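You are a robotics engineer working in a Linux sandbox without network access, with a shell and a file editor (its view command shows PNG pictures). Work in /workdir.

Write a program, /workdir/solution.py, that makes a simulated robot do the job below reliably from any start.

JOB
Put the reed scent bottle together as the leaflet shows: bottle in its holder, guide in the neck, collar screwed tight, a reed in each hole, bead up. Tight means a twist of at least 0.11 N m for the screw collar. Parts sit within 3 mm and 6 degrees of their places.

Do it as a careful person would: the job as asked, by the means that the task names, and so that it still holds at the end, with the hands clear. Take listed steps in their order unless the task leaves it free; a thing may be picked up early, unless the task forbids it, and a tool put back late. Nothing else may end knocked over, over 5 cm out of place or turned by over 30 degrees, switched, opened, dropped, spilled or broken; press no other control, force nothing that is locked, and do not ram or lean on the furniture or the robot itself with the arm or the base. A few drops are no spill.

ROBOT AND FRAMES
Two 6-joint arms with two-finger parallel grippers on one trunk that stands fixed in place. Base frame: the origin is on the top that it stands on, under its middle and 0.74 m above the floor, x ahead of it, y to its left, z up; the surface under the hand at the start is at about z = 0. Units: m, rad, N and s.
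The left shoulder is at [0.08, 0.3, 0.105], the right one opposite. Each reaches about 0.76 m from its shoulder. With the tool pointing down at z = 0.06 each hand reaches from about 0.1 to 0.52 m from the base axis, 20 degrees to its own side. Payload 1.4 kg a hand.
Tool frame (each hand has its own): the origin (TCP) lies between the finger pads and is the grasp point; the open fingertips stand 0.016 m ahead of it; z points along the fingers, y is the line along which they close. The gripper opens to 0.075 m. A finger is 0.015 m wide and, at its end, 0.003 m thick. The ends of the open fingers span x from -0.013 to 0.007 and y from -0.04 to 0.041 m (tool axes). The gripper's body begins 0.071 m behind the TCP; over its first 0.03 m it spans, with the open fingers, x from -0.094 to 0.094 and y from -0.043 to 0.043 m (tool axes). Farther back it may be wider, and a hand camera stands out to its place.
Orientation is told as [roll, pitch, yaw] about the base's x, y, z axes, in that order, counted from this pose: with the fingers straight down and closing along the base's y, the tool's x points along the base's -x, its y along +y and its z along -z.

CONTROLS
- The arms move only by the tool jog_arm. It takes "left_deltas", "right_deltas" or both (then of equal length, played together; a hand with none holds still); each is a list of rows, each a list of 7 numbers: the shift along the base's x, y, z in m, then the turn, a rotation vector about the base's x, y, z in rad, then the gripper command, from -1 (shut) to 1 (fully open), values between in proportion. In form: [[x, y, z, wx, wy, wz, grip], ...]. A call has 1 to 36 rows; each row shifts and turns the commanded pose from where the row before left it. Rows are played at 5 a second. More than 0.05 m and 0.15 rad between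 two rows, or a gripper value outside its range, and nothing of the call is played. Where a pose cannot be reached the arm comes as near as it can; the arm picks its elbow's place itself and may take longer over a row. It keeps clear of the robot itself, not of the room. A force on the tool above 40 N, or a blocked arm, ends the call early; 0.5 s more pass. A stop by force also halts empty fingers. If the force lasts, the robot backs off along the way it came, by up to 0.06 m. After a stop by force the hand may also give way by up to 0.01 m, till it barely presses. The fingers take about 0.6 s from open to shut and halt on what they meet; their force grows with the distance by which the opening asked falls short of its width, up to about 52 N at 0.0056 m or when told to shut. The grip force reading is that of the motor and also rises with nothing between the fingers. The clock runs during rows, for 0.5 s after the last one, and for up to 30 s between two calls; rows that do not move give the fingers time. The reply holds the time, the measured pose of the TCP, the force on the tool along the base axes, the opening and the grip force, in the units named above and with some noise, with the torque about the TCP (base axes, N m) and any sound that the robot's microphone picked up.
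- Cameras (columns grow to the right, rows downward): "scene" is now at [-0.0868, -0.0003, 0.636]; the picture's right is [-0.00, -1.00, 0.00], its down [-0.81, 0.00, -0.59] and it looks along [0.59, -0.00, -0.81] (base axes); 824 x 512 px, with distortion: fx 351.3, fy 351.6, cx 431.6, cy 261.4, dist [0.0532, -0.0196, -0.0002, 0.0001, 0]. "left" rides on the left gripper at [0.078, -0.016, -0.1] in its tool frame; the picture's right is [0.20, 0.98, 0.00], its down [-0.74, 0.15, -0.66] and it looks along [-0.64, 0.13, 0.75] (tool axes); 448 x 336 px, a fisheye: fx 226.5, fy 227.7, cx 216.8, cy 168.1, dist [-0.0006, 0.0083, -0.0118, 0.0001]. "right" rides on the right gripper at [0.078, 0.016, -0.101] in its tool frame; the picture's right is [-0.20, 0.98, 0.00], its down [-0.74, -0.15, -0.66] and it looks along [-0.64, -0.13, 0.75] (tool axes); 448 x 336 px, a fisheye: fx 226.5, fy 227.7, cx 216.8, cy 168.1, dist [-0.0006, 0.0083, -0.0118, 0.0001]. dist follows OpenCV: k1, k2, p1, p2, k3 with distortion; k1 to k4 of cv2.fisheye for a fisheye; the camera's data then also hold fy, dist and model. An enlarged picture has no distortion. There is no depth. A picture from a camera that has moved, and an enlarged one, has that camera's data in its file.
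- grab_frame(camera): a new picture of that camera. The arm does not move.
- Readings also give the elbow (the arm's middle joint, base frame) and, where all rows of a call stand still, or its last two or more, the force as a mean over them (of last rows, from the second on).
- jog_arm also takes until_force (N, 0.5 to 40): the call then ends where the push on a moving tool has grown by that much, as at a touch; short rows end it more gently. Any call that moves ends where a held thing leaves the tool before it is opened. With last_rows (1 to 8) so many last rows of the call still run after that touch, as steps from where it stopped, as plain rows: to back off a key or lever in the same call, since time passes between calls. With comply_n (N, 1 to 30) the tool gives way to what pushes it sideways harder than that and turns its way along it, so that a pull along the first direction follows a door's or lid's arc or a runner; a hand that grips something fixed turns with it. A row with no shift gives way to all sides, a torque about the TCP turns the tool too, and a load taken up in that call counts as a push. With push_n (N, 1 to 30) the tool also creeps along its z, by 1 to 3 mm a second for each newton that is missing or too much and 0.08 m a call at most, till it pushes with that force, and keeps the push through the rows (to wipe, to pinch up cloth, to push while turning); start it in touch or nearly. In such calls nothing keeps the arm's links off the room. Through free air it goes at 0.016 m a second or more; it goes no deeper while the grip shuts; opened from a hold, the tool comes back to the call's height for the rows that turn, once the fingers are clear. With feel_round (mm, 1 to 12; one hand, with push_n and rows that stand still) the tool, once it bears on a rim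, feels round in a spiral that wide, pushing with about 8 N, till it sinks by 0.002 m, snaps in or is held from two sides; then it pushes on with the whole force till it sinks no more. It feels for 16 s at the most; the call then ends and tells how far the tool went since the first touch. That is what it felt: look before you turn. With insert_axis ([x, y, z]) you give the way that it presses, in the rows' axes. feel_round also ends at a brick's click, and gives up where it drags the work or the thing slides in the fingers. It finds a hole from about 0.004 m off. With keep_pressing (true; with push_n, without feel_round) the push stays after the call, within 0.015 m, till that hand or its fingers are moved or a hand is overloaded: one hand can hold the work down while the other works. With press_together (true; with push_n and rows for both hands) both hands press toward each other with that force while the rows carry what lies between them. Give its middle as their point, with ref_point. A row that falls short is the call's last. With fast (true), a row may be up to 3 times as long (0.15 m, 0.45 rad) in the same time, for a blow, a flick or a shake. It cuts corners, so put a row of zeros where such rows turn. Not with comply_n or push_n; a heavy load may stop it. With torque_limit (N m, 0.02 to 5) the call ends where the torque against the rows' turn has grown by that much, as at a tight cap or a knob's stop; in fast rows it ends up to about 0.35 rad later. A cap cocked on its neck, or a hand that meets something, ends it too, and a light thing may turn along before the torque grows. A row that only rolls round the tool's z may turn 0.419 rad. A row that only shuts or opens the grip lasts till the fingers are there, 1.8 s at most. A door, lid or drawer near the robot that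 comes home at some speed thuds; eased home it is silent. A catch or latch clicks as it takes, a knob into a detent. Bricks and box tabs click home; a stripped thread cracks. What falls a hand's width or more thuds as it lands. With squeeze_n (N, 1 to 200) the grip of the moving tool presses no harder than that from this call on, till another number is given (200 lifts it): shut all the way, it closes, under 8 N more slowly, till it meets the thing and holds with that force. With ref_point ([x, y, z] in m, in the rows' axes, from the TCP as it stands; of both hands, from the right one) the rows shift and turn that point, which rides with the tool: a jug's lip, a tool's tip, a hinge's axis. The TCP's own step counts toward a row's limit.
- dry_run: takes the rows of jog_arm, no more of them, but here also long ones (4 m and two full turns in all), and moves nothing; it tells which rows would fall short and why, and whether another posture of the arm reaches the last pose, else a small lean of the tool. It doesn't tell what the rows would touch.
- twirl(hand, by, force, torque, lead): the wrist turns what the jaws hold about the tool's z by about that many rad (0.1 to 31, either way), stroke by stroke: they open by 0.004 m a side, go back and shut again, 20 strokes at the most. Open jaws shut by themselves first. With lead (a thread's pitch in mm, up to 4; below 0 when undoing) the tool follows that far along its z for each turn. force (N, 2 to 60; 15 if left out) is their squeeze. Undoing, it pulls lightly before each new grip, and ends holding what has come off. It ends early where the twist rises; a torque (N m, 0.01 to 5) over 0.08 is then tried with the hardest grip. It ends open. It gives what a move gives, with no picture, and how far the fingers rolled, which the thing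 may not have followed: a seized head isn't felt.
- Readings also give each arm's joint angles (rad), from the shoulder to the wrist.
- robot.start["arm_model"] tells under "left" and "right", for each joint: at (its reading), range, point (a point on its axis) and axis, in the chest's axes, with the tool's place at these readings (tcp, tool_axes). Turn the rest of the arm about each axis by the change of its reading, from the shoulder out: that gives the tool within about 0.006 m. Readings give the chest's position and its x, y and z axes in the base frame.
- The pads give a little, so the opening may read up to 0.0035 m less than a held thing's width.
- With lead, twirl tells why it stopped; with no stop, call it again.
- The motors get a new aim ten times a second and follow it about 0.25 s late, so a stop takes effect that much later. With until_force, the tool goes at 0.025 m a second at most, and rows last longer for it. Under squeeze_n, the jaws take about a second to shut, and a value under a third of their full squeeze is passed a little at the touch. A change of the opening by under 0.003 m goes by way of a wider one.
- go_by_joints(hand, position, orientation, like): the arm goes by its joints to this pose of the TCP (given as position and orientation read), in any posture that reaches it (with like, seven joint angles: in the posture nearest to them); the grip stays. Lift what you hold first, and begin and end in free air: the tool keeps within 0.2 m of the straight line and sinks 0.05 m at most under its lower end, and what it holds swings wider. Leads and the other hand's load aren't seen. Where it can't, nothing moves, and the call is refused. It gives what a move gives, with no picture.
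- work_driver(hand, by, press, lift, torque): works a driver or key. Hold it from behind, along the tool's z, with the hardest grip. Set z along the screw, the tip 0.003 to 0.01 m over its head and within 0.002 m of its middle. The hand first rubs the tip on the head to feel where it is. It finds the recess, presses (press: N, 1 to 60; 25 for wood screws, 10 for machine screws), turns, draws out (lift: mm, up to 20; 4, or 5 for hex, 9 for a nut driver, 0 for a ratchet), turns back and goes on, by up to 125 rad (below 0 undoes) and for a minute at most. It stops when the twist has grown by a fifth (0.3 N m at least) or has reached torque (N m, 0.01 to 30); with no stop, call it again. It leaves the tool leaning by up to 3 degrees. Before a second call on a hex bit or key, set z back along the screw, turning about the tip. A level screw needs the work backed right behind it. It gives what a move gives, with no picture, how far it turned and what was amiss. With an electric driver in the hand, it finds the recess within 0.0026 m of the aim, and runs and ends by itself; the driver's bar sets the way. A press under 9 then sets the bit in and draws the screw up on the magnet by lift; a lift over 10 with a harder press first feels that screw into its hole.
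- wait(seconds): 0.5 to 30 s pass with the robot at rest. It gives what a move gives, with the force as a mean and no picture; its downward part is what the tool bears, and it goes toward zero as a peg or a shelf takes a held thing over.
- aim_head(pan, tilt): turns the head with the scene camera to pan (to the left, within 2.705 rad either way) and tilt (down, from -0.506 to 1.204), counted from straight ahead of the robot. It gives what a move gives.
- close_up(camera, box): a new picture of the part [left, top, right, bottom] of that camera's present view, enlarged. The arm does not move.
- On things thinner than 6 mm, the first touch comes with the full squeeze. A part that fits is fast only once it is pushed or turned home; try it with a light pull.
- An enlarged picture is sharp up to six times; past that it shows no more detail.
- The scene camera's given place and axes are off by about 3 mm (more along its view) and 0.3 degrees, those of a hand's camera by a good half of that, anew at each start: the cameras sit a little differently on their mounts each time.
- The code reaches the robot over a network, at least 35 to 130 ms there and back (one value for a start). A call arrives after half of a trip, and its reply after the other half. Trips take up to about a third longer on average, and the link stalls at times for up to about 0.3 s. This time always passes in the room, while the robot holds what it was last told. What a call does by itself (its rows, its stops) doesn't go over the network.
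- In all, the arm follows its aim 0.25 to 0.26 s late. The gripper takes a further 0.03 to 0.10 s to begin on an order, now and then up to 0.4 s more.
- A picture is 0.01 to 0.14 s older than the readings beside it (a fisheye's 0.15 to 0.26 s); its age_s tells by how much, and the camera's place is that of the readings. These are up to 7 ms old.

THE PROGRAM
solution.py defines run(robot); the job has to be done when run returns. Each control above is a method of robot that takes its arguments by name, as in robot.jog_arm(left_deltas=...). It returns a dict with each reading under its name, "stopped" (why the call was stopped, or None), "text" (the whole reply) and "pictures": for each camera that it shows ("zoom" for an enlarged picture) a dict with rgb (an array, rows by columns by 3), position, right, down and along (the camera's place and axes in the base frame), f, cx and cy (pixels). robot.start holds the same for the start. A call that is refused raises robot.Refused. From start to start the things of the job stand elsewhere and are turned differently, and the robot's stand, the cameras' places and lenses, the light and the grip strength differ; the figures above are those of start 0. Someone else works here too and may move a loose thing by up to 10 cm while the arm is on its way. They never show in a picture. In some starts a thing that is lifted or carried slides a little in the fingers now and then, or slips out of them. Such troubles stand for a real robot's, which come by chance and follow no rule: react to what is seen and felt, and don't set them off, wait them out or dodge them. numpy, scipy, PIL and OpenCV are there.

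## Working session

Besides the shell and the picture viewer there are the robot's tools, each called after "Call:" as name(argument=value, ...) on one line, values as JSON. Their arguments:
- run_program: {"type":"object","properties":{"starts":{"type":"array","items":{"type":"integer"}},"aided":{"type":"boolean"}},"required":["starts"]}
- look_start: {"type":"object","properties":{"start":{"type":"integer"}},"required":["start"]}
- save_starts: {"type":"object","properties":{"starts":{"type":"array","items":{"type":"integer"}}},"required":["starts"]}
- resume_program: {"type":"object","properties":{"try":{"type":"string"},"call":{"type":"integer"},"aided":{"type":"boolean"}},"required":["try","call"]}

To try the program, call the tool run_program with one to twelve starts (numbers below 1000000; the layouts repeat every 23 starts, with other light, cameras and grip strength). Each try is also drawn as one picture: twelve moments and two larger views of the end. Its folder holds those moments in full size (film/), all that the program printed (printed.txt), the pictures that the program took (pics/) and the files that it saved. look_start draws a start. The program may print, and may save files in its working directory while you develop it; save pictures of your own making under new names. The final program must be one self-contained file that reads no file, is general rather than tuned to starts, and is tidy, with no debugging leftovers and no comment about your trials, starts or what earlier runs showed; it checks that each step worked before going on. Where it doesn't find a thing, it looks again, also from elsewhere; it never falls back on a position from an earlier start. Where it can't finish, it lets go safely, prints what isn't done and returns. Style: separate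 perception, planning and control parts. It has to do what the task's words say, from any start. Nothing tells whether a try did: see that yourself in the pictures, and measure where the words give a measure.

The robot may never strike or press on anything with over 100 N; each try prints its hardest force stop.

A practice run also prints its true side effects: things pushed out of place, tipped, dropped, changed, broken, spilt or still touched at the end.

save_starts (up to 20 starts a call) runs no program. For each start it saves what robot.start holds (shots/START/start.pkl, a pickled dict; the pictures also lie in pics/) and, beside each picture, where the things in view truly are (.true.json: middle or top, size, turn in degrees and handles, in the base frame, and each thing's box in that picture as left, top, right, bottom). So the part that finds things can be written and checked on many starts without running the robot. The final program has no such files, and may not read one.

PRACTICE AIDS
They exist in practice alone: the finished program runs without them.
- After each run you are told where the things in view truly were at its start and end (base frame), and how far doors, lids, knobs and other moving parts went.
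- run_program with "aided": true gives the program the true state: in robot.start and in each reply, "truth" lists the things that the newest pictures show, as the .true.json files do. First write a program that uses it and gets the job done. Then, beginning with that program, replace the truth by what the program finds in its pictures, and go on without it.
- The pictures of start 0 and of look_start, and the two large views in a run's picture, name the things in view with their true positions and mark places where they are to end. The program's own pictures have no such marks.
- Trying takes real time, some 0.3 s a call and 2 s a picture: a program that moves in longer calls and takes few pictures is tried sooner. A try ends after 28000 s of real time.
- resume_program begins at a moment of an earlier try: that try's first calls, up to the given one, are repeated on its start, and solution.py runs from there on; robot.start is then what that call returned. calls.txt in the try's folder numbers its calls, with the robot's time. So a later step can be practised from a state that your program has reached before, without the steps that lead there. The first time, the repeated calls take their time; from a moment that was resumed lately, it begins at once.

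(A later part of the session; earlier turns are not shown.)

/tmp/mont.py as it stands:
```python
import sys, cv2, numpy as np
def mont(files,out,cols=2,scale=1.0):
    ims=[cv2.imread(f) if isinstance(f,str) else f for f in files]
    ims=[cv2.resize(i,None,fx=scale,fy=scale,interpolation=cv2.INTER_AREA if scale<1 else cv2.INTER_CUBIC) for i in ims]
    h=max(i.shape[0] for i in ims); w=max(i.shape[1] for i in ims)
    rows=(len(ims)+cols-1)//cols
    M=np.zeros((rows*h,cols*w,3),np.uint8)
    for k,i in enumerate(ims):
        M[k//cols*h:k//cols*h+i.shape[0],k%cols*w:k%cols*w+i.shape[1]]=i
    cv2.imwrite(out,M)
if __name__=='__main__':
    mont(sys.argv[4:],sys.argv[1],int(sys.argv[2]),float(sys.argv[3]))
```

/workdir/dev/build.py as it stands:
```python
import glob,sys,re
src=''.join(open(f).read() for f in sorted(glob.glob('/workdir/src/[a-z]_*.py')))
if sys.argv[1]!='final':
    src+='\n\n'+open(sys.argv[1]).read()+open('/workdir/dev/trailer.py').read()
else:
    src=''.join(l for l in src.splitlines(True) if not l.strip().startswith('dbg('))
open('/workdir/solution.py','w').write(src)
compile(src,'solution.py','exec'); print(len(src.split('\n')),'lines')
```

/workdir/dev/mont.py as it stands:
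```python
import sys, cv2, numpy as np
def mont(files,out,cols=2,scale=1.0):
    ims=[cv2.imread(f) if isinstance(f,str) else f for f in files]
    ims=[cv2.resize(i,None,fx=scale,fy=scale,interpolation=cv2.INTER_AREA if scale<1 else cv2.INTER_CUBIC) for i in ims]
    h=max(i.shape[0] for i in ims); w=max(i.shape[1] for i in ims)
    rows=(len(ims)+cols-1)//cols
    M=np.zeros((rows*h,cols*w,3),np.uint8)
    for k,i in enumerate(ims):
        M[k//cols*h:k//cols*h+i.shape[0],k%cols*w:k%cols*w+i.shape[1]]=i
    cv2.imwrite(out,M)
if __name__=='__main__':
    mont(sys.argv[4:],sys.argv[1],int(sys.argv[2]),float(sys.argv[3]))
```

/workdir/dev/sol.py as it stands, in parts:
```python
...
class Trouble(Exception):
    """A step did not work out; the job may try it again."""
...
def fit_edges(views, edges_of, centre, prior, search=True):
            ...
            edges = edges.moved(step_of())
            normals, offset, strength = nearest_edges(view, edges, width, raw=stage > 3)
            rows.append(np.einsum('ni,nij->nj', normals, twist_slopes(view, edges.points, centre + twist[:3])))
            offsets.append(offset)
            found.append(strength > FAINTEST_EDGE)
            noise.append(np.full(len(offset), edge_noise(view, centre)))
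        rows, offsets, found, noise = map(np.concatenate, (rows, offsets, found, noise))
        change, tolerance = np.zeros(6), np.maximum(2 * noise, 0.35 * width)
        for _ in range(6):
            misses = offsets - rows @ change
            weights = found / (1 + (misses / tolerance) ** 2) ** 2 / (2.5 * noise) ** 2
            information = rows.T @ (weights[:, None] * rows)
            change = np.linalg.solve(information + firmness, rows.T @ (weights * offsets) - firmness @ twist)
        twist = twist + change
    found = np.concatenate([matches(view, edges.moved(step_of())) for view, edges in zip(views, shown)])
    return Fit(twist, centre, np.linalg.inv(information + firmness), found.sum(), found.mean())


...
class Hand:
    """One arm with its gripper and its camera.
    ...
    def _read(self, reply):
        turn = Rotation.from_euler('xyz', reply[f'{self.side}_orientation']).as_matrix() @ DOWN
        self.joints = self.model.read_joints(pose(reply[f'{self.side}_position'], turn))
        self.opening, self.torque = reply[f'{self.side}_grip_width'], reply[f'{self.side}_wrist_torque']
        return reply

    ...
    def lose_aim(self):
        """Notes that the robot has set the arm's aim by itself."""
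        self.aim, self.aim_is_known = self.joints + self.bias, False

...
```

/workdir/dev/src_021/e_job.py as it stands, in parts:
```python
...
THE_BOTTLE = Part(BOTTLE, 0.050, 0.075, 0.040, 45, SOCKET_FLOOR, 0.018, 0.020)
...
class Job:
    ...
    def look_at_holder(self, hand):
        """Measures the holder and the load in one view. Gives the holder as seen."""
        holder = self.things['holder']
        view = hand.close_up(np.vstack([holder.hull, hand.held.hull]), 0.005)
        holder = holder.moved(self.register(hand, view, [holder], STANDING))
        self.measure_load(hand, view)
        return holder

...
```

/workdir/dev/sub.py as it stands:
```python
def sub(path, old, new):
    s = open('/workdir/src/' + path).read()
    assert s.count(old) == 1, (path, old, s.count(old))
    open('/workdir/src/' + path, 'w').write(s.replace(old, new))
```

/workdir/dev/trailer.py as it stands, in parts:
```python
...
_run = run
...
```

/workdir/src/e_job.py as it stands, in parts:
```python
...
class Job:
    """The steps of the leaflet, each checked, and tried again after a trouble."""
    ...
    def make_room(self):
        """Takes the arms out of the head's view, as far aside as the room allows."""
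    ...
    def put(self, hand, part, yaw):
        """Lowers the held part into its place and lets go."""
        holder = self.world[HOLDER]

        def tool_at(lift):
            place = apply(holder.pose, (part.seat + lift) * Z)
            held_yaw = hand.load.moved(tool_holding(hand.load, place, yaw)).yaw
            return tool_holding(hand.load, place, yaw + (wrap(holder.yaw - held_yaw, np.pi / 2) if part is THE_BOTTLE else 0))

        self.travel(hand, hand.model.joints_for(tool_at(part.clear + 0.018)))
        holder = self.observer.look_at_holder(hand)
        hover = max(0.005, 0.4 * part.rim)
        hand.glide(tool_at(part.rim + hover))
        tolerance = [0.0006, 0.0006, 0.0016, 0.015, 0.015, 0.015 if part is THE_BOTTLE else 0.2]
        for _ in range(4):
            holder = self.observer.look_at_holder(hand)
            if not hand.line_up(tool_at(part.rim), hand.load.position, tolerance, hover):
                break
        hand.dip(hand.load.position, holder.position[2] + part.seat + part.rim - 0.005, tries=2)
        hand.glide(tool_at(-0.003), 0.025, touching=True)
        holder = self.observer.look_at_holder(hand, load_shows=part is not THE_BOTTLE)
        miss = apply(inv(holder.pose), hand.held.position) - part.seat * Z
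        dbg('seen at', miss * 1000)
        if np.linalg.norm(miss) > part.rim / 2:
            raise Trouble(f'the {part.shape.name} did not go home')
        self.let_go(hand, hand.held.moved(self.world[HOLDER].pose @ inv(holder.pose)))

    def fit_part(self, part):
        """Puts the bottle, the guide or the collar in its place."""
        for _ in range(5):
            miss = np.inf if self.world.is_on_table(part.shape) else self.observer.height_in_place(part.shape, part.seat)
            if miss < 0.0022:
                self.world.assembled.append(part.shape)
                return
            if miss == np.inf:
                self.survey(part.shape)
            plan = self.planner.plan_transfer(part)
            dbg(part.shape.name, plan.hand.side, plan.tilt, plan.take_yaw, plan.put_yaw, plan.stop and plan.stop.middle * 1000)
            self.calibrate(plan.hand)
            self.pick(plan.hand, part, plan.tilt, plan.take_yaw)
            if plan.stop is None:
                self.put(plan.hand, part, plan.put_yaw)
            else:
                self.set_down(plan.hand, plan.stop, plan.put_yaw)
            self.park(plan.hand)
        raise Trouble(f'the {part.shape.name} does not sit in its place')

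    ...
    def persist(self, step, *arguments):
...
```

```bash
cd /workdir; for f in $(grep -l "slipped\|has slid" runs/*/log.txt); do echo "== $f"; grep -B5 -A2 "slipped\|has slid" $f | cut -c1-150 | head -12; tail -2 $f | head -1 | cut -c1-100; done 2>/dev/null | head -120; ls runs | wc -l
```

```text
== runs/022_start4/log.txt
[23 51s] pick right bottle  
[26 56s]   fit 015_bottle_register q 0.72 n 77 [ 0.3  8.  -0.9  8.7  6.4  9. ] sd [0.1 0.1 0.3 2.7 2.5 4.6]
[28 59s]   fit 016_bottle_register q 0.70 n 78 [-0.6 -0.6  0.3  4.5  2.4  1.5] sd [0.1 0.1 0.2 2.7 2.2 4.1]
[29 61s]   line_up 0 calls [-0.4  0.2 -0.2  0.6  0.9  0. ] -> [-0.4  0.2 -0.2  0.6  0.9  0. ]
[30 62s]   grip width 49.4 force 50.1
[31 65s] Trouble: the bottle has slipped out of the fingers.
[31 65s]    truth bottle [0.217, -0.049, 0.046] -5.0 1; guide [0.267, -0.377, 0.011] 161.0 0; reed [0.377, -0.32, 0.089] -96.0 1; reed [0.373, -0.354,
[31 65s] CHECKPOINT rec1
[317 645s] Done: the reed scent bottle is put together.
== runs/024_start78/log.txt
[157 362s] pick left bottle  
[160 391s]   fit 093_bottle_register q 0.47 n 35 [  1.1  -2.    2.  -10.5  -4.8  12.5] sd [0.3 0.1 0.3 5.2 7.7 5.5]
[162 394s]   fit 094_bottle_register q 0.70 n 62 [ -9.8  -0.7  10.1  -1.4  -2.6 -22.8] sd [0.2 0.1 0.1 3.7 6.6 5.2]
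[163 396s]   line_up 0 calls [-1.2  0.6  0.4 -3.7  1.1  2.3] -> [-1.2  0.6  0.4 -3.7  1.1  2.3]
[164 398s]   grip width 49.8 force 41.4
[165 400s] Trouble: the bottle has slipped out of the fingers.
[165 400s]    truth bottle [0.3, 0.071, 0.056] 0.0 0; guide [0.168, -0.023, 0.011] -3.0 0; reed [0.321, -0.067, 0.089] -119.0 1; reed [0.304, -0.097, 
[165 400s] CHECKPOINT rec2
[349 848s] Not done: the guide holds only 0 of the 5 reeds.
== runs/026_start103/log.txt
[31 90s] pick right bottle  
[34 95s]   fit 025_bottle_register q 0.73 n 78 [ -2.    9.7   1.4  15.2 -15.6 -44.5] sd [0.1 0.1 0.3 2.8 2.5 4.9]
[36 98s]   fit 026_bottle_register q 0.75 n 86 [-1.6  0.6  0.6  4.1 -3.3 -1. ] sd [0.1 0.1 0.2 2.5 2.4 4.1]
[42 107s]   line_up 5 calls [-0.2  0.  -1.   2.8 -0.7 -0.7] -> [-0.3 -1.  -0.5 -5.1 -0.2 -3.4]
[43 109s]   grip width 49.5 force 44.0
[44 112s] Trouble: the bottle has slipped out of the fingers.
[44 112s]    truth bottle [0.274, -0.034, 0.045] 46.0 1; guide [0.374, -0.094, 0.011] 83.0 0; reed [0.303, -0.344, 0.089] -109.0 1; reed [0.292, -0.37
[44 112s] CHECKPOINT rec1
[351 726s] Not sure: one reed was not seen to go all the way down.
== runs/026_start98/log.txt
[35 78s]   grip width 49.6 force 44.2
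[37 81s]   fit 017_bottle_fitted q 0.88 n 71 [-0.4  0.3  0.   0.2 -0.6 -4.8] sd [0.1 0.1 0.1 2.8 4.4 4.8]
[37 81s]   fit 018_bottle_fitted q 0.92 n 76 [-0.4  0.3  0.   1.8 -4.1 -5.5] sd [0.2 0.1 0.1 3.7 6.9 4.8]
[37 81s] put left bottle 
[38 84s] jog_arm STOPPED stopped in row 11 (left hand): the held thing left the tool; the commanded pose is now the measured one []
[38 84s] Trouble: the bottle has slipped out of the fingers.
[38 84s]    truth bottle [0.402, 0.224, 0.044] -173.0 0; guide [0.205, -0.091, 0.011] -79.0 0; reed [0.389, -0.194, 0.089] -119.0 2; reed [0.372, -0.2
[38 84s] CHECKPOINT rec1
[342 709s] Done: the reed scent bottle is put together.
113
```

```bash
cd /workdir; grep -l "find bottle lies" runs/*/log.txt | wc -l; grep -h "^\[.*\] bottle .* -\?[01]\.[0-9]* " runs/*/log.txt | awk '{print $5}' | sort | uniq -c; cd dev; python3 - <<'EOF'
from sub import sub
sub('e_job.py', """            for _ in range(5):
                self.observer.measure_reed_over""", """            for _ in range(8):
                self.observer.measure_reed_over""")
sub('e_job.py', """        for _ in range(4):
            holder = self.observer.look_at_holder(hand)""", """        for _ in range(6):
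            holder = self.observer.look_at_holder(hand)""")
EOF
cat > m_drop.py <<'EOF'
TRACED=['first_survey','calibrate','pick','put','set_down','park','tighten','recover','take_reed','bring_reed','settle_reed']
def MAIN(robot):
    rng=np.random.default_rng(int(np.asarray(robot.start['pictures']['scene']['rgb']).sum())); state={'armed':False,'done':False}
    put,jog=Job.put,Hand._jog
    def put2(self,hand,part,yaw):
        state['armed']=not state['done']; return put(self,hand,part,yaw)
    def jog2(self,rows,**o):
        if state['armed']:
            state['armed'],state['done']=False,True
            k=int(len(rows)*rng.uniform(.3,.85)); k=min(k,33)
            chunk=[[*map(float,r),-1.0 if n<k else 0.7] for n,r in enumerate(rows[:k+3])]
            self._read(self.robot.jog_arm(**{f'{self.side}_deltas':chunk})); self.command=.7; self.load=None; self.lose_aim()
            self._read(self.robot.wait(seconds=1.5)); self.robot.grab_frame(camera='scene')
            raise Trouble('the bottle has been let slip at row %d of %d'%(k,len(rows)))
        return jog(self,rows,**o)
    Job.put,Hand._jog=put2,jog2
    def assemble(self):
        self.make_room(); self.persist(self.first_survey); self.persist(self.fit_part,THE_BOTTLE)
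    Job.assemble=assemble
    _run(robot)
EOF
cd ..; python3 dev/build.py dev/m_drop.py
```

```text
40
      1 -53.8
     50 0.0
     39 0.15
     12 0.3
      2 0.45
      4 0.6
      6 0.8
      1 1.0
      1 1.57
      1 201.
      1 201.2
      1 76.2
2669 lines
```

Call:
run_program(starts=[0,1,2,3,5,6,7,8,9,10,13,16], aided=true)

```text
start 0: the program ran to its end; ended at 499 s after 191 calls; force stops 0; side effects: none; picture: runs/030_start0/film.png
truly, at the start (base frame, m): diffuser bottle middle [0.229, 0.178, 0.044], turned -113.0 degrees; reed guide middle [0.339, 0.388, 0.011], turned 103.0 degrees; diffuser reed middle [0.319, -0.163, 0.089], turned -80.0 degrees; diffuser reed middle [0.325, -0.196, 0.089], turned -80.0 degrees; diffuser reed middle [0.334, -0.228, 0.089], turned -65.0 degrees; diffuser reed middle [0.336, -0.263, 0.089], turned -80.0 degrees; diffuser reed middle [0.342, -0.297, 0.089], turned -80.0 degrees; screw collar middle [0.292, 0.271, 0.01], turned 110.0 degrees; reed rack middle [0.332, -0.229, 0.022], turned -80.0 degrees; leaflet middle [0.591, 0.157, 0.133], turned -77.0 degrees; bottle holder middle [0.35, 0.02, 0.016], turned -90.0 degrees
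truly, at the end (base frame, m): diffuser bottle middle [0.334, 0.065, 0.076], turned -110.0 degrees; reed guide middle [0.339, 0.388, 0.011], turned 103.0 degrees; diffuser reed middle [0.319, -0.163, 0.089], turned -80.0 degrees; diffuser reed middle [0.325, -0.196, 0.089], turned -80.0 degrees; diffuser reed middle [0.334, -0.228, 0.089], turned -65.0 degrees; diffuser reed middle [0.336, -0.263, 0.089], turned -80.0 degrees; diffuser reed middle [0.342, -0.297, 0.089], turned -80.0 degrees; screw collar middle [0.292, 0.271, 0.01], turned 110.0 degrees; reed rack middle [0.332, -0.229, 0.022], turned -80.0 degrees
Trouble: the bottle has been let slip at row 13 of 24.
Trouble: the bottle is not to be seen.
Trouble: the bottle is not to be seen.
Trouble: the bottle is not to be seen.
Trouble: the bottle is not to be seen.
Giving up: 5 tries in a row went wrong.
Not done: the bottle is not in place; the guide is not in place; the collar is not in place; the collar is not tight; the guide holds only 0 of the 5 reeds.

start 1: the program ran to its end; ended at 240 s after 125 calls; force stops 0; side effects: none; picture: runs/030_start1/film.png
truly, at the start (base frame, m): diffuser bottle middle [0.231, 0.047, 0.044], turned -166.0 degrees; reed guide middle [0.144, -0.116, 0.011], turned 161.0 degrees; diffuser reed middle [0.213, -0.319, 0.089], turned -55.0 degrees; diffuser reed middle [0.233, -0.347, 0.089], turned -55.0 degrees; diffuser reed middle [0.252, -0.375, 0.089], turned -55.0 degrees; diffuser reed middle [0.272, -0.403, 0.089], turned -55.0 degrees; diffuser reed middle [0.291, -0.431, 0.089], turned -55.0 degrees; screw collar middle [0.24, 0.18, 0.01], turned 15.0 degrees; reed rack middle [0.253, -0.373, 0.022], turned -55.0 degrees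; leaflet middle [0.516, -0.096, 0.133], turned -81.0 degrees
truly, at the end (base frame, m): diffuser bottle middle [0.3, -0.18, 0.056], turned 90.0 degrees; reed guide middle [0.144, -0.116, 0.011], turned 161.0 degrees; diffuser reed middle [0.213, -0.319, 0.089], turned -55.0 degrees; diffuser reed middle [0.233, -0.347, 0.089], turned -55.0 degrees; diffuser reed middle [0.252, -0.375, 0.089], turned -55.0 degrees; diffuser reed middle [0.272, -0.403, 0.089], turned -55.0 degrees; diffuser reed middle [0.291, -0.431, 0.089], turned -55.0 degrees; screw collar middle [0.24, 0.18, 0.01], turned 15.0 degrees; reed rack middle [0.253, -0.373, 0.022], turned -55.0 degrees; bottle holder middle [0.3, -0.18, 0.016], turned -90.0 degrees
Trouble: the bottle has been let slip at row 11 of 25.
Trouble: the right camera does not show the bottle where it was.
Not done: the guide is not in place; the collar is not in place; the collar is not tight; the guide holds only 0 of the 5 reeds.

start 2: the program ran to its end; ended at 122 s after 63 calls; force stops 0; side effects: none; picture: runs/030_start2/film.png
truly, at the start (base frame, m): diffuser bottle middle [0.084, -0.116, 0.044], turned -43.0 degrees; reed guide middle [0.25, 0.068, 0.011], turned 178.0 degrees; diffuser reed middle [0.328, -0.302, 0.089], turned -88.0 degrees; diffuser reed middle [0.329, -0.336, 0.089], turned -88.0 degrees; diffuser reed middle [0.33, -0.37, 0.089], turned -88.0 degrees; diffuser reed middle [0.331, -0.404, 0.089], turned -88.0 degrees; diffuser reed middle [0.332, -0.438, 0.089], turned -88.0 degrees; screw collar middle [0.179, 0.137, 0.01], turned 29.0 degrees; reed rack middle [0.332, -0.369, 0.022], turned -88.0 degrees; leaflet middle [0.495, -0.175, 0.133],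 turned -88.0 degrees; bottle holder middle [0.2, -0.18, 0.016], turned -90.0 degrees
truly, at the end (base frame, m): diffuser bottle middle [0.2, -0.18, 0.056], turned -90.0 degrees; reed guide middle [0.25, 0.068, 0.011], turned 178.0 degrees; diffuser reed middle [0.328, -0.302, 0.089], turned -88.0 degrees; diffuser reed middle [0.329, -0.336, 0.089], turned -88.0 degrees; diffuser reed middle [0.33, -0.37, 0.089], turned -88.0 degrees; diffuser reed middle [0.331, -0.404, 0.089], turned -88.0 degrees; diffuser reed middle [0.332, -0.438, 0.089], turned -88.0 degrees; screw collar middle [0.179, 0.137, 0.01], turned 29.0 degrees; reed rack middle [0.332, -0.369, 0.022], turned -88.0 degrees
Trouble: the bottle has been let slip at row 15 of 21.
Not done: the guide is not in place; the collar is not in place; the collar is not tight; the guide holds only 0 of the 5 reeds.

start 3: the program ran to its end; ended at 606 s after 236 calls; force stops 0; side effects: none; picture: runs/030_start3/film.png
truly, at the start (base frame, m): diffuser bottle middle [0.126, -0.015, 0.044], turned 75.0 degrees; reed guide middle [0.081, -0.085, 0.011], turned -20.0 degrees; diffuser reed middle [0.168, -0.278, 0.089], turned -38.0 degrees; diffuser reed middle [0.184, -0.307, 0.089], turned -61.0 degrees; diffuser reed middle [0.201, -0.335, 0.089], turned -61.0 degrees; diffuser reed middle [0.217, -0.366, 0.089], turned -61.0 degrees; diffuser reed middle [0.235, -0.396, 0.089], turned -60.0 degrees; screw collar middle [0.196, 0.129, 0.01], turned 146.0 degrees; reed rack middle [0.201, -0.335, 0.022], turned -61.0 degrees; bottle holder middle [0.25, -0.13, 0.016], turned -90.0 degrees; leaflet middle [0.452, -0.06, 0.133], turned -82.0 degrees
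truly, at the end (base frame, m): diffuser bottle middle [0.234, -0.088, 0.076], turned 3.0 degrees; reed guide middle [0.081, -0.085, 0.011], turned -20.0 degrees; diffuser reed middle [0.168, -0.278, 0.089], turned -38.0 degrees; diffuser reed middle [0.184, -0.307, 0.089], turned -61.0 degrees; diffuser reed middle [0.201, -0.335, 0.089], turned -61.0 degrees; diffuser reed middle [0.217, -0.366, 0.089], turned -61.0 degrees; diffuser reed middle [0.235, -0.396, 0.089], turned -60.0 degrees; screw collar middle [0.196, 0.129, 0.01], turned 146.0 degrees; reed rack middle [0.201, -0.335, 0.022], turned -61.0 degrees
Trouble: the bottle has been let slip at row 9 of 19.
Trouble: the bottle is not to be seen.
Trouble: the bottle is not to be seen.
Trouble: the bottle is not to be seen.
Trouble: the bottle is not to be seen.
Giving up: 5 tries in a row went wrong.
Not done: the bottle is not in place; the guide is not in place; the collar is not in place; the collar is not tight; the guide holds only 0 of the 5 reeds.

start 5: the program ran to its end; ended at 480 s after 195 calls; force stops 0; side effects: none; picture: runs/030_start5/film.png
truly, at the start (base frame, m): diffuser bottle middle [0.263, 0.083, 0.044], turned -85.0 degrees; reed guide middle [0.359, -0.024, 0.011], turned 50.0 degrees; diffuser reed middle [0.341, -0.311, 0.089], turned -97.0 degrees; diffuser reed middle [0.336, -0.345, 0.089], turned -97.0 degrees; diffuser reed middle [0.332, -0.378, 0.089], turned -97.0 degrees; diffuser reed middle [0.328, -0.412, 0.089], turned -97.0 degrees; diffuser reed middle [0.324, -0.446, 0.089], turned -97.0 degrees; screw collar middle [0.035, -0.134, 0.01], turned -171.0 degrees; reed rack middle [0.334, -0.378, 0.022], turned -97.0 degrees
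truly, at the end (base frame, m): diffuser bottle middle [0.301, -0.197, 0.055], turned -180.0 degrees; reed guide middle [0.359, -0.024, 0.011], turned 50.0 degrees; diffuser reed middle [0.341, -0.311, 0.089], turned -97.0 degrees; diffuser reed middle [0.336, -0.345, 0.089], turned -97.0 degrees; diffuser reed middle [0.332, -0.378, 0.089], turned -97.0 degrees; diffuser reed middle [0.328, -0.412, 0.089], turned -97.0 degrees; diffuser reed middle [0.324, -0.446, 0.089], turned -97.0 degrees; screw collar middle [0.035, -0.134, 0.01], turned -171.0 degrees; reed rack middle [0.334, -0.378, 0.022], turned -97.0 degrees; leaflet middle [0.518, -0.246, 0.133], turned -88.0 degrees
Trouble: the bottle has been let slip at row 16 of 24.
Trouble: the bottle is not to be seen.
Trouble: the bottle is not to be seen.
Trouble: the bottle is not to be seen.
Trouble: the bottle is not to be seen.
Giving up: 5 tries in a row went wrong.
Not done: the bottle is not in place; the guide is not in place; the collar is not in place; the collar is not tight; the guide holds only 0 of the 5 reeds.

start 6: the program ran to its end; ended at 367 s after 160 calls; force stops 0; side effects: none; picture: runs/030_start6/film.png
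truly, at the start (base frame, m): diffuser bottle middle [0.363, 0.27, 0.044], turned -159.0 degrees; reed guide middle [0.205, -0.091, 0.011], turned -79.0 degrees; diffuser reed middle [0.387, -0.194, 0.089], turned -119.0 degrees; diffuser reed middle [0.371, -0.224, 0.089], turned -119.0 degrees; diffuser reed middle [0.354, -0.254, 0.089], turned -119.0 degrees; diffuser reed middle [0.34, -0.286, 0.089], turned -99.0 degrees; diffuser reed middle [0.321, -0.313, 0.089], turned -119.0 degrees; screw collar middle [0.473, 0.006, 0.01], turned -35.0 degrees; reed rack middle [0.356, -0.254, 0.022], turned -119.0 degrees; bottle holder middle [0.35, -0.08, 0.016], turned -90.0 degrees; leaflet middle [0.631, -0.056, 0.133], turned -86.0 degrees
truly, at the end (base frame, m): diffuser bottle middle [0.351, -0.08, 0.056], turned -90.0 degrees; reed guide middle [0.205, -0.091, 0.011], turned -79.0 degrees; diffuser reed middle [0.387, -0.194, 0.089], turned -119.0 degrees; diffuser reed middle [0.371, -0.224, 0.089], turned -119.0 degrees; diffuser reed middle [0.354, -0.254, 0.089], turned -119.0 degrees; diffuser reed middle [0.34, -0.286, 0.089], turned -99.0 degrees; diffuser reed middle [0.321, -0.313, 0.089], turned -119.0 degrees; screw collar middle [0.473, 0.006, 0.01], turned -35.0 degrees; reed rack middle [0.356, -0.254, 0.022], turned -119.0 degrees
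Trouble: the bottle has been let slip at row 8 of 27.
Trouble: the left camera does not show the bottle where it was.
Trouble: the left camera does not show the bottle where it was.
Not done: the guide is not in place; the collar is not in place; the collar is not tight; the guide holds only 0 of the 5 reeds.

start 7: the program ran to its end; ended at 484 s after 194 calls; force stops 0; side effects: none; picture: runs/030_start7/film.png
truly, at the start (base frame, m): diffuser bottle middle [0.161, -0.237, 0.044], turned 109.0 degrees; reed guide middle [0.249, -0.048, 0.011], turned 60.0 degrees; diffuser reed middle [0.357, -0.336, 0.089], turned -55.0 degrees; diffuser reed middle [0.377, -0.364, 0.089], turned -55.0 degrees; diffuser reed middle [0.398, -0.388, 0.089], turned -49.0 degrees; diffuser reed middle [0.416, -0.42, 0.089], turned -55.0 degrees; diffuser reed middle [0.435, -0.448, 0.089], turned -55.0 degrees; screw collar middle [0.289, 0.138, 0.01], turned -20.0 degrees; reed rack middle [0.397, -0.391, 0.022], turned -55.0 degrees; bottle holder middle [0.35, -0.18, 0.016], turned -90.0 degrees
truly, at the end (base frame, m): diffuser bottle middle [0.346, -0.179, 0.073], turned 106.0 degrees; reed guide middle [0.249, -0.048, 0.011], turned 60.0 degrees; diffuser reed middle [0.357, -0.336, 0.089], turned -55.0 degrees; diffuser reed middle [0.377, -0.364, 0.089], turned -55.0 degrees; diffuser reed middle [0.398, -0.388, 0.089], turned -49.0 degrees; diffuser reed middle [0.416, -0.42, 0.089], turned -55.0 degrees; diffuser reed middle [0.435, -0.448, 0.089], turned -55.0 degrees; screw collar middle [0.289, 0.138, 0.01], turned -20.0 degrees; reed rack middle [0.397, -0.391, 0.022], turned -55.0 degrees
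Trouble: the bottle has been let slip at row 12 of 18.
Trouble: the bottle is not to be seen.
Trouble: the bottle is not to be seen.
Trouble: the bottle is not to be seen.
Trouble: the bottle is not to be seen.
Giving up: 5 tries in a row went wrong.
Not done: the bottle is not in place; the guide is not in place; the collar is not in place; the collar is not tight; the guide holds only 0 of the 5 reeds.

start 8: the program ran to its end; ended at 246 s after 114 calls; force stops 0; side effects: none; picture: runs/030_start8/film.png
truly, at the start (base frame, m): diffuser bottle middle [0.201, -0.2, 0.044], turned -12.0 degrees; reed guide middle [0.283, 0.093, 0.011], turned -124.0 degrees; diffuser reed middle [0.382, -0.236, 0.089], turned -87.0 degrees; diffuser reed middle [0.384, -0.273, 0.089], turned -82.0 degrees; diffuser reed middle [0.388, -0.307, 0.089], turned -82.0 degrees; diffuser reed middle [0.393, -0.34, 0.089], turned -82.0 degrees; diffuser reed middle [0.397, -0.373, 0.089], turned -82.0 degrees; screw collar middle [0.39, 0.111, 0.01], turned 149.0 degrees; reed rack middle [0.391, -0.306, 0.022], turned -82.0 degrees; bottle holder middle [0.35, -0.13, 0.016], turned -90.0 degrees
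truly, at the end (base frame, m): diffuser bottle middle [0.35, -0.13, 0.056], turned 0.0 degrees; reed guide middle [0.283, 0.093, 0.011], turned -124.0 degrees; diffuser reed middle [0.382, -0.236, 0.089], turned -87.0 degrees; diffuser reed middle [0.384, -0.273, 0.089], turned -82.0 degrees; diffuser reed middle [0.388, -0.307, 0.089], turned -82.0 degrees; diffuser reed middle [0.393, -0.34, 0.089], turned -82.0 degrees; diffuser reed middle [0.397, -0.373, 0.089], turned -82.0 degrees; screw collar middle [0.39, 0.111, 0.01], turned 149.0 degrees; reed rack middle [0.391, -0.306, 0.022], turned -82.0 degrees
Trouble: the bottle has been let slip at row 13 of 24.
Not done: the guide is not in place; the collar is not in place; the collar is not tight; the guide holds only 0 of the 5 reeds.

start 9: the program ran to its end; ended at 139 s after 82 calls; force stops 0; side effects: none; picture: runs/030_start9/film.png
truly, at the start (base frame, m): diffuser bottle middle [0.211, 0.35, 0.044], turned 8.0 degrees; reed guide middle [0.168, -0.023, 0.011], turned -3.0 degrees; diffuser reed middle [0.321, -0.067, 0.089], turned -119.0 degrees; diffuser reed middle [0.304, -0.097, 0.089], turned -119.0 degrees; diffuser reed middle [0.288, -0.126, 0.089], turned -119.0 degrees; diffuser reed middle [0.271, -0.156, 0.089], turned -119.0 degrees; diffuser reed middle [0.254, -0.186, 0.089], turned -119.0 degrees; screw collar middle [0.171, 0.164, 0.01], turned 146.0 degrees; reed rack middle [0.289, -0.127, 0.022], turned -119.0 degrees; bottle holder middle [0.3, 0.07, 0.016], turned -90.0 degrees; leaflet middle [0.504, 0.009, 0.133], turned -92.0 degrees
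truly, at the end (base frame, m): diffuser bottle middle [0.3, 0.07, 0.056], turned -90.0 degrees; reed guide middle [0.168, -0.023, 0.011], turned -3.0 degrees; diffuser reed middle [0.321, -0.067, 0.089], turned -119.0 degrees; diffuser reed middle [0.304, -0.097, 0.089], turned -119.0 degrees; diffuser reed middle [0.288, -0.126, 0.089], turned -119.0 degrees; diffuser reed middle [0.271, -0.156, 0.089], turned -119.0 degrees; diffuser reed middle [0.254, -0.186, 0.089], turned -119.0 degrees; screw collar middle [0.171, 0.164, 0.01], turned 146.0 degrees
Trouble: the bottle has been let slip at row 21 of 38.
Not done: the guide is not in place; the collar is not in place; the collar is not tight; the guide holds only 0 of the 5 reeds.

start 10: the program ran to its end; ended at 477 s after 189 calls; force stops 0; side effects: none; picture: runs/030_start10/film.png
truly, at the start (base frame, m): diffuser bottle middle [0.23, 0.114, 0.044], turned 131.0 degrees; reed guide middle [0.363, -0.123, 0.011], turned 19.0 degrees; diffuser reed middle [0.215, -0.381, 0.089], turned -102.0 degrees; diffuser reed middle [0.207, -0.414, 0.089], turned -102.0 degrees; diffuser reed middle [0.2, -0.447, 0.089], turned -102.0 degrees; diffuser reed middle [0.193, -0.48, 0.089], turned -102.0 degrees; diffuser reed middle [0.186, -0.514, 0.089], turned -102.0 degrees; screw collar middle [0.199, -0.119, 0.01], turned -21.0 degrees; bottle holder middle [0.3, -0.23, 0.016], turned -90.0 degrees; leaflet middle [0.556, -0.347, 0.133], turned -89.0 degrees; reed rack middle [0.202, -0.447, 0.022], turned -102.0 degrees
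truly, at the end (base frame, m): diffuser bottle middle [0.319, -0.23, 0.056], turned 90.0 degrees; reed guide middle [0.363, -0.123, 0.011], turned 19.0 degrees; diffuser reed middle [0.215, -0.381, 0.089], turned -102.0 degrees; diffuser reed middle [0.207, -0.414, 0.089], turned -102.0 degrees; diffuser reed middle [0.2, -0.447, 0.089], turned -102.0 degrees; diffuser reed middle [0.193, -0.48, 0.089], turned -102.0 degrees; diffuser reed middle [0.186, -0.514, 0.089], turned -102.0 degrees; screw collar middle [0.199, -0.119, 0.01], turned -21.0 degrees; reed rack middle [0.202, -0.447, 0.022], turned -102.0 degrees; bottle holder middle [0.3, -0.23, 0.016], turned -90.0 degrees; leaflet middle [0.556, -0.347, 0.133], turned -89.0 degrees
Trouble: the right camera does not show the bottle where it was.
Trouble: the bottle has been let slip at row 20 of 25.
Trouble: the bottle is not to be seen.
Trouble: the bottle is not to be seen.
Trouble: the bottle is not to be seen.
Giving up: 5 tries in a row went wrong.
Not done: the bottle is not in place; the guide is not in place; the collar is not in place; the collar is not tight; the guide holds only 0 of the 5 reeds.

start 13: the program ran to its end; ended at 399 s after 189 calls; force stops 0; side effects: none; picture: runs/030_start13/film.png
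truly, at the start (base frame, m): diffuser bottle middle [0.146, 0.19, 0.044], turned -171.0 degrees; reed guide middle [0.183, -0.057, 0.011], turned 63.0 degrees; diffuser reed middle [0.314, -0.154, 0.089], turned -69.0 degrees; diffuser reed middle [0.326, -0.186, 0.089], turned -69.0 degrees; diffuser reed middle [0.338, -0.218, 0.089], turned -69.0 degrees; diffuser reed middle [0.35, -0.25, 0.089], turned -69.0 degrees; diffuser reed middle [0.361, -0.282, 0.089], turned -69.0 degrees; screw collar middle [0.105, -0.063, 0.01], turned -78.0 degrees; reed rack middle [0.339, -0.217, 0.022], turned -69.0 degrees; bottle holder middle [0.3, -0.03, 0.016], turned -90.0 degrees; leaflet middle [0.527, 0.0, 0.133], turned -86.0 degrees
truly, at the end (base frame, m): diffuser bottle middle [0.172, 0.225, 0.025], turned -164.0 degrees; reed guide middle [0.183, -0.057, 0.011], turned 63.0 degrees; diffuser reed middle [0.314, -0.154, 0.089], turned -69.0 degrees; diffuser reed middle [0.326, -0.186, 0.089], turned -69.0 degrees; diffuser reed middle [0.338, -0.218, 0.089], turned -69.0 degrees; diffuser reed middle [0.35, -0.25, 0.089], turned -69.0 degrees; diffuser reed middle [0.361, -0.282, 0.089], turned -69.0 degrees; screw collar middle [0.105, -0.063, 0.01], turned -78.0 degrees; reed rack middle [0.339, -0.217, 0.022], turned -69.0 degrees
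Trouble: the bottle has been let slip at row 9 of 31.
Trouble: the bottle is not to be seen.
Trouble: no hand can bring the bottle.
Trouble: the bottle is not to be seen.
Trouble: no hand can bring the bottle.
Giving up: 5 tries in a row went wrong.
Not done: the bottle is not in place; the guide is not in place; the collar is not in place; the collar is not tight; the guide holds only 0 of the 5 reeds.

start 16: the program ran to its end; ended at 504 s after 178 calls; force stops 0; side effects: none; picture: runs/030_start16/film.png
truly, at the start (base frame, m): diffuser bottle middle [0.371, 0.391, 0.044], turned -129.0 degrees; reed guide middle [0.224, 0.052, 0.011], turned -53.0 degrees; diffuser reed middle [0.232, -0.048, 0.089], turned -61.0 degrees; diffuser reed middle [0.249, -0.077, 0.089], turned -61.0 degrees; diffuser reed middle [0.265, -0.107, 0.089], turned -61.0 degrees; diffuser reed middle [0.282, -0.137, 0.089], turned -61.0 degrees; diffuser reed middle [0.299, -0.166, 0.089], turned -61.0 degrees; screw collar middle [0.211, 0.393, 0.01], turned 25.0 degrees; bottle holder middle [0.35, 0.12, 0.016], turned -90.0 degrees; leaflet middle [0.593, 0.199, 0.133], turned -77.0 degrees; reed rack middle [0.266, -0.106, 0.022], turned -61.0 degrees
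truly, at the end (base frame, m): diffuser bottle middle [0.366, 0.138, 0.076], turned -120.0 degrees; reed guide middle [0.224, 0.052, 0.011], turned -53.0 degrees; diffuser reed middle [0.232, -0.048, 0.089], turned -61.0 degrees; diffuser reed middle [0.249, -0.077, 0.089], turned -61.0 degrees; diffuser reed middle [0.265, -0.107, 0.089], turned -61.0 degrees; diffuser reed middle [0.282, -0.137, 0.089], turned -61.0 degrees; diffuser reed middle [0.299, -0.166, 0.089], turned -61.0 degrees; screw collar middle [0.211, 0.393, 0.01], turned 25.0 degrees
Trouble: the bottle has been let slip at row 12 of 22.
Trouble: the bottle is not to be seen.
Trouble: the bottle is not to be seen.
Trouble: the bottle is not to be seen.
Trouble: the bottle is not to be seen.
Giving up: 5 tries in a row went wrong.
Not done: the bottle is not in place; the guide is not in place; the collar is not in place; the collar is not tight; the guide holds only 0 of the 5 reeds.
```

```bash
cd /workdir/runs; for s in 0 3 5 7 10 13 16 1 6 8; do grep -A1 "let slip" 030_start$s/log.txt | tail -1 | cut -c1-70; done; ls 030_start5/pics | sed -n 25,60p | tr '\n' ' '; grep -v "fit \|truth" 030_start13/log.txt | sed -n '/let slip/,$p' | cut -c1-110 | head -40
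```

```text
[39 71s]    truth bottle [0.335, 0.065, 0.076] -110.0 0; guide [0.339,
[41 74s]    truth bottle [0.238, -0.101, 0.079] 4.0 14; guide [0.081, 
[40 70s]    truth bottle [0.301, -0.197, 0.055] -180.0 61; guide [0.35
[46 95s]    truth bottle [0.346, -0.179, 0.073] 106.0 22; guide [0.249
[93 196s]    truth bottle [0.319, -0.23, 0.056] 90.0 57; guide [0.363,
[41 82s]    truth bottle [0.172, 0.225, 0.025] -164.0 90; guide [0.183
[39 70s]    truth bottle [0.366, 0.138, 0.076] -120.0 0; guide [0.224,
[49 101s]    truth bottle [0.291, -0.045, 0.044] 146.0 0; guide [0.144
[48 103s]    truth bottle [0.318, 0.22, 0.025] 153.0 90; guide [0.205,
[40 80s]    truth bottle [0.225, -0.079, 0.025] -44.0 90; guide [0.283
020_zoom.json 020_zoom.png 021_scene.json 021_scene.png 022_zoom.json 022_zoom.png 023_scene.json 023_scene.png 024_zoom.json 024_zoom.png 028_zoom.json 028_zoom.png 030_zoom.json 030_zoom.png 034_zoom.json 034_zoom.png 036_zoom.json 036_zoom.png 044_zoom.json 044_zoom.png 048_scene.json 048_scene.png 053_zoom.json 053_zoom.png 054_zoom.json 054_zoom.png 055_zoom.json 055_zoom.png 056_zoom.json 056_zoom.png 057_scene.json 057_scene.png 058_zoom.json 058_zoom.png 059_zoom.json 059_zoom.png [41 82s] Trouble: the bottle has been let slip at row 9 of 31.
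[41 82s] CHECKPOINT rec1
[41 82s] recover
[43 85s] park left
[44 91s] park right
[50 91s] find rack  [ 338.7 -218.6   21.8] q 0.91
[51 91s] find bottle  [164.6 201.7  44. ] q 0.17
[52 91s] find bottle lies [171.1 223.4  25.2] q 0.54
[53 91s] find guide  [182.8 -59.   10.9] q 1.00
[54 91s] find collar  [104.8 -64.9   9.4] q 0.97
[57 106s] find bottle  [178.5 208.2  44.1] q 0.37
[58 106s] find bottle lies [171.6 226.   25.1] q 0.46
[62 120s] find bottle  [178.5 207.8  44. ] q 0.39
[63 120s] find bottle lies [171.6 225.6  25.1] q 0.47
[65 132s] park right
[69 140s] find bottle  [166.6 200.8  44. ] q 0.17
[70 140s] find bottle  [ 433.  -334.1   44. ] q 0.17
[71 140s] find bottle lies [172.2 222.7  25. ] q 0.48
[75 159s] find bottle  [164.4 200.3  44. ] q 0.18
[76 159s] find bottle  [ 465.7 -324.2   44. ] q 0.20
[77 159s] find bottle lies [171.9 223.   25. ] q 0.51
[79 171s] park left
[80 176s] Trouble: the bottle is not to be seen.
[80 176s] CHECKPOINT rec2
[80 176s] recover
[80 176s] park left
[80 176s] park right
[86 176s] find rack  [ 338.7 -218.8   21.8] q 0.91
[87 176s] find bottle  [168.2 201.8  44. ] q 0.17
[88 176s] find bottle  [ 413.2 -288.3   44. ] q 0.41
[89 176s] find bottle lies [171.1 223.3  25.3] q 0.50
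[90 176s] find guide  [182.8 -59.1  10.9] q 1.00
[91 176s] find collar  [104.7 -65.    9.5] q 0.93
[94 191s] find bottle  [178.6 208.2  44. ] q 0.38
[95 191s] find bottle lies [171.6 226.   25.1] q 0.46
[99 204s] find bottle  [178.6 207.8  44.1] q 0.39
[100 204s] find bottle  [ 399.7 -245.1   43.9] q 0.35
[101 204s] find bottle  [265.5   3.   44. ] q 0.18
[102 204s] find bottle lies [171.  225.8  25.1] q 0.62
[104 214s] park right
```

```bash
cd /workdir/runs; f=(); for s in 0 3 5 7 10 16; do f+=(030_start$s/pics/$(ls 030_start$s/pics | grep zoom.png | tail -1)); done; f+=($(ls 030_start13/dbg/*bottle*listcomp*jpg 2>/dev/null| tail -1)); ls 030_start13/dbg | grep bottle | grep jpg | sed -n 5,14p; python3 ../dev/mont.py /tmp/m.png 3 0.7 ${f[@]:0:6}
```

```text
013_bottle_fit_any_yaw_0.jpg
014_bottle_fit_any_yaw_0.jpg
015_bottle_fit_any_yaw_0.jpg
016_bottle_fit_any_yaw_0.jpg
017_bottle_fit_any_yaw_0.jpg
018_bottle_fit_any_yaw_0.jpg
021_bottle_register_0.jpg
022_bottle_register_0.jpg
023_bottle_fitted_0.jpg
024_bottle_fitted_0.jpg
```

View /tmp/m.png

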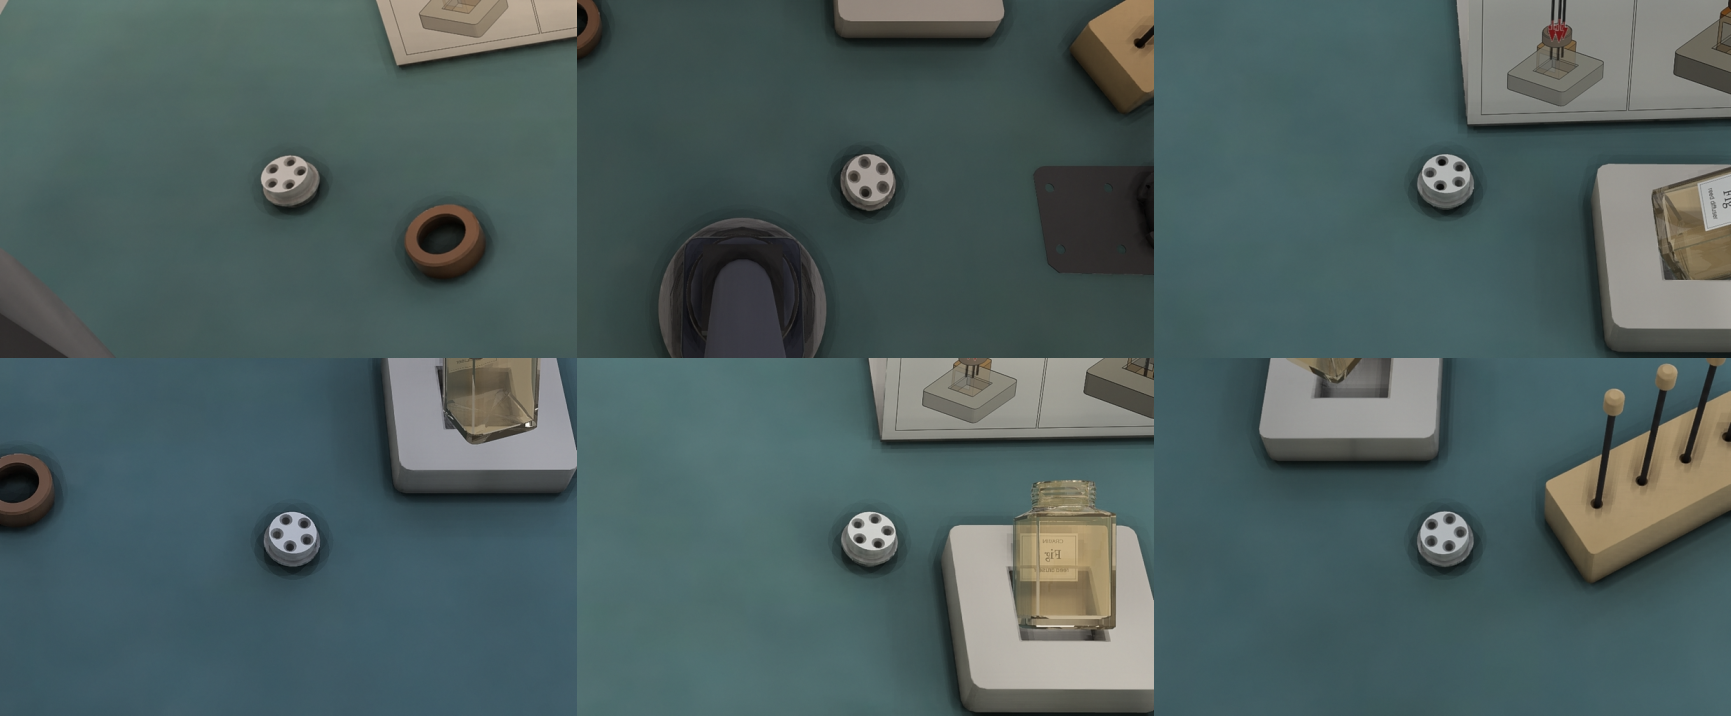

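```bash
cd /workdir/runs; grep "bottle" 030_start13/log.txt | grep "^\[5[12] " | cut -c1-130; grep "find bottle lies" 030_start[68]/log.txt | cut -c1-100; ls 030_start13/dbg | grep jpg | sed -n 22,34p | tr '\n' ' '; sed -n 296,330p ../src/b_perception.py; cat ../dev/lib.py
```

```text
[51 91s]   fit 032_bottle_fit_any_yaw q 0.17 n 19 [-1.  -0.7 -0.   0.2 -0.1 11.1] sd [0.2 0.2 0.3 1.8 1.9 5.3]
[51 91s]   fit 033_bottle_fit_any_yaw q 0.15 n 18 [  2.6  -0.5  -0.    0.5   0.1 -53.9] sd [ 0.2  0.2  0.3  1.8  1.9 10.6]
[51 91s] find bottle  [164.6 201.7  44. ] q 0.17
[52 91s]   fit 034_bottle_fit_any_yaw q 0.33 n 38 [ 0.5 -0.8 -0.   0.2 -0.1 -1.7] sd [0.1 0.1 0.3 2.  2.  3.6]
[52 91s]   fit 035_bottle_fit_any_yaw q 0.54 n 61 [-0.9  0.2  0.1 -0.4 -0.  -6.8] sd [0.1 0.1 0.3 1.9 2.  2.5]
[52 91s] find bottle lies [171.1 223.4  25.2] q 0.54
030_start6/log.txt:[17 23s] find bottle lies [377.7 272.9  24.8] q 0.28
030_start6/log.txt:[18 23s] find bottle lies [383.4 275.8  25.1] q 0.24
030_start6/log.txt:[19 23s] find bottle lies [ 494.1 -312.1   25. ] q 0.28
030_start6/log.txt:[28 23s] find bottle lies [383.4 275.8  25.1] q 0.24
030_start6/log.txt:[29 23s] find bottle lies [384.5 274.1  25. ] q 0.36
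030_start6/log.txt:[30 23s] find bottle lies [ 490. -311.   25.] q 0.11
030_start6/log.txt:[31 23s] find bottle lies [ 447.5 -389.8   25. ] q 0.15
030_start6/log.txt:[60 112s] find bottle lies [322.3 216.6  24.7] q 0.84
030_start6/log.txt:[68 112s] find bottle lies [322.3 216.6  24.7] q 0.84
030_start6/log.txt:[83 172s] find bottle lies [322.3 216.6  24.8] q 0.83
030_start6/log.txt:[90 172s] find bottle lies [322.3 216.6  24.7] q 0.84
030_start6/log.txt:[107 219s] find bottle lies [322.3 216.6  24.7] q 0.84
030_start6/log.txt:[115 219s] find bottle lies [322.3 216.6  24.7] q 0.83
030_start8/log.txt:[53 89s] find bottle lies [225.1 -78.2  25. ] q 0.61
030_start8/log.txt:[60 89s] find bottle lies [225.1 -78.2  25. ] q 0.61
022_bottle_register_0.jpg 023_bottle_fitted_0.jpg 024_bottle_fitted_0.jpg 025_holder_holder_is_near_0.jpg 026_bottle_height_in_place_0.jpg 027_guide_fit_any_yaw_0.jpg 028_guide_fit_any_yaw_0.jpg 029_collar_height_in_place_0.jpg 030_rack_fit_any_yaw_0.jpg 031_rack_fit_any_yaw_0.jpg 032_bottle_fit_any_yaw_0.jpg 033_bottle_fit_any_yaw_0.jpg 034_bottle_fit_any_yaw_0.jpg FAINTEST_EDGE = 0.035
NO_FIT = Fit(np.zeros(6), np.zeros(3), np.eye(6), 0, 0.0)


def twist_slopes(view, points, centre):
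    """Pixels moved per unit of a twist about a centre, as an n x 2 x 6 array."""
    slopes = view.slopes(points)
    return np.concatenate([slopes, np.cross((points - centre)[:, None], slopes)], axis=2)


def edge_noise(view, point):
    return np.hypot(0.25, 0.0001 * view.scale(point))


def matches(view, edges):
    """Which edge points have a step of the right kind close by."""
    tolerance = 3.3 * edge_noise(view, edges.points.mean(0))
    _, offsets, strengths = nearest_edges(view, edges, np.ceil(tolerance) + 1)
    return (strengths > FAINTEST_EDGE) & (np.abs(offsets) < tolerance)


def fit_edges(views, edges_of, centre, prior, search=True):
    """Moves a rigid set of edges onto those of the pictures.

    edges_of(view, step) gives the edges that show after a rigid step.
    """
    twist, cell = np.zeros(6), 1
    step_of = lambda: twisted(np.eye(4), twist, centre)
    if search:
        rows, shifts = [], []
        for view in views:
            edges = edges_of(view, step_of())
            if len(edges.points) < FEWEST_EDGES:
                return NO_FIT
            rows.append(twist_slopes(view, edges.points, centre).mean(0))
import glob, sys, pickle, json, time
import numpy as np
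np.set_printoptions(precision=2,suppress=True,linewidth=200)
sys.path.insert(0,'/workdir/dev')
from mont import mont
open('/workdir/dev/sol.py','w').write(''.join(open(f).read() for f in sorted(glob.glob('/workdir/src/[a-z]_*.py'))))
from sol import *
import sol
sol.dbg=lambda *a:None
NAMES={'bottle holder':HOLDER,'diffuser bottle':BOTTLE,'reed guide':GUIDE,'screw collar':COLLAR,'reed rack':RACK}
STARTS=list(range(27))+[28,29,31]
def truth_of(i):
    th={}
    for j in (i,i%23,i%23+23):
      for c in ('scene','left','right'):
        try:
            for x in json.load(open(f'/workdir/shots/{j}/pics/000_{c}.true.json'))['things']: th.setdefault(x['name'],x)
        except FileNotFoundError: pass
    return th
def true_thing(t): return Thing(NAMES[t['name']],upright(np.array(t['centre'])*[1,1,0],np.radians(t['yaw']+(36 if t['name']=='reed guide' else 0))))
def overlay(v,edges=None,scale=1,im=None,gamma=.7):
    if im is None: im=cv2.resize(np.ascontiguousarray((255*(v.rgb[...,::-1]/255.)**gamma).astype(np.uint8)),None,fx=scale,fy=scale,interpolation=cv2.INTER_CUBIC)
    if edges is not None and len(edges.points):
        n,o,s=nearest_edges(v,edges,2.0,True)
        for p,oo,ss in zip(v.project(edges.points),o,s):
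            cv2.circle(im,tuple(np.int32(((p+.5)*scale-.5)*16)),13,(0,255,0) if ss>.035 and abs(oo)<.7 else (0,0,255),-1,cv2.LINE_AA,4)
    return im
SH={s.name:s for s in (HOLDER,BOTTLE,GUIDE,COLLAR,RACK,REED,LEAFLET)}
def view_of(d):
    P=d['pose']; pic=dict(rgb=d['rgb'],position=P[:3,3],right=P[:3,0],down=P[:3,1],along=P[:3,2],f=d['focal'][0],fy=d['focal'][1],cx=d['centre'][0]+.5,cy=d['centre'][1]+.5,dist=d.get('dist',np.zeros(5)),model='fisheye' if d.get('fisheye') else None)
    v=View(pic,d.get('table'))
    if 'hidden' in d: v.hidden=np.unpackbits(d['hidden'])[:v.hidden.size].reshape(v.hidden.shape)
    return v
def load_fit(f):
    vs,th,prior,others=pickle.load(open(f,'rb'))
    return [view_of(d) for d in vs],[Thing(SH[n],T) for n,T in th],prior,[Thing(SH[n],T) for n,T in others]
def load_pic(f):
    j=json.load(open(f[:-4]+'.json')); j['rgb']=cv2.imread(f)[...,::-1]; return j
def restore(path,robot=None):
    class U(pickle.Unpickler):
        def persistent_load(s,k): return getattr(sol,k)
    job=U(open(path,'rb')).load()
    for o in [job.observer,job.observer.head,*job.hands]+[h.camera for h in job.hands]: o.robot=robot
    job.troubles=(Trouble,)
    return job
```

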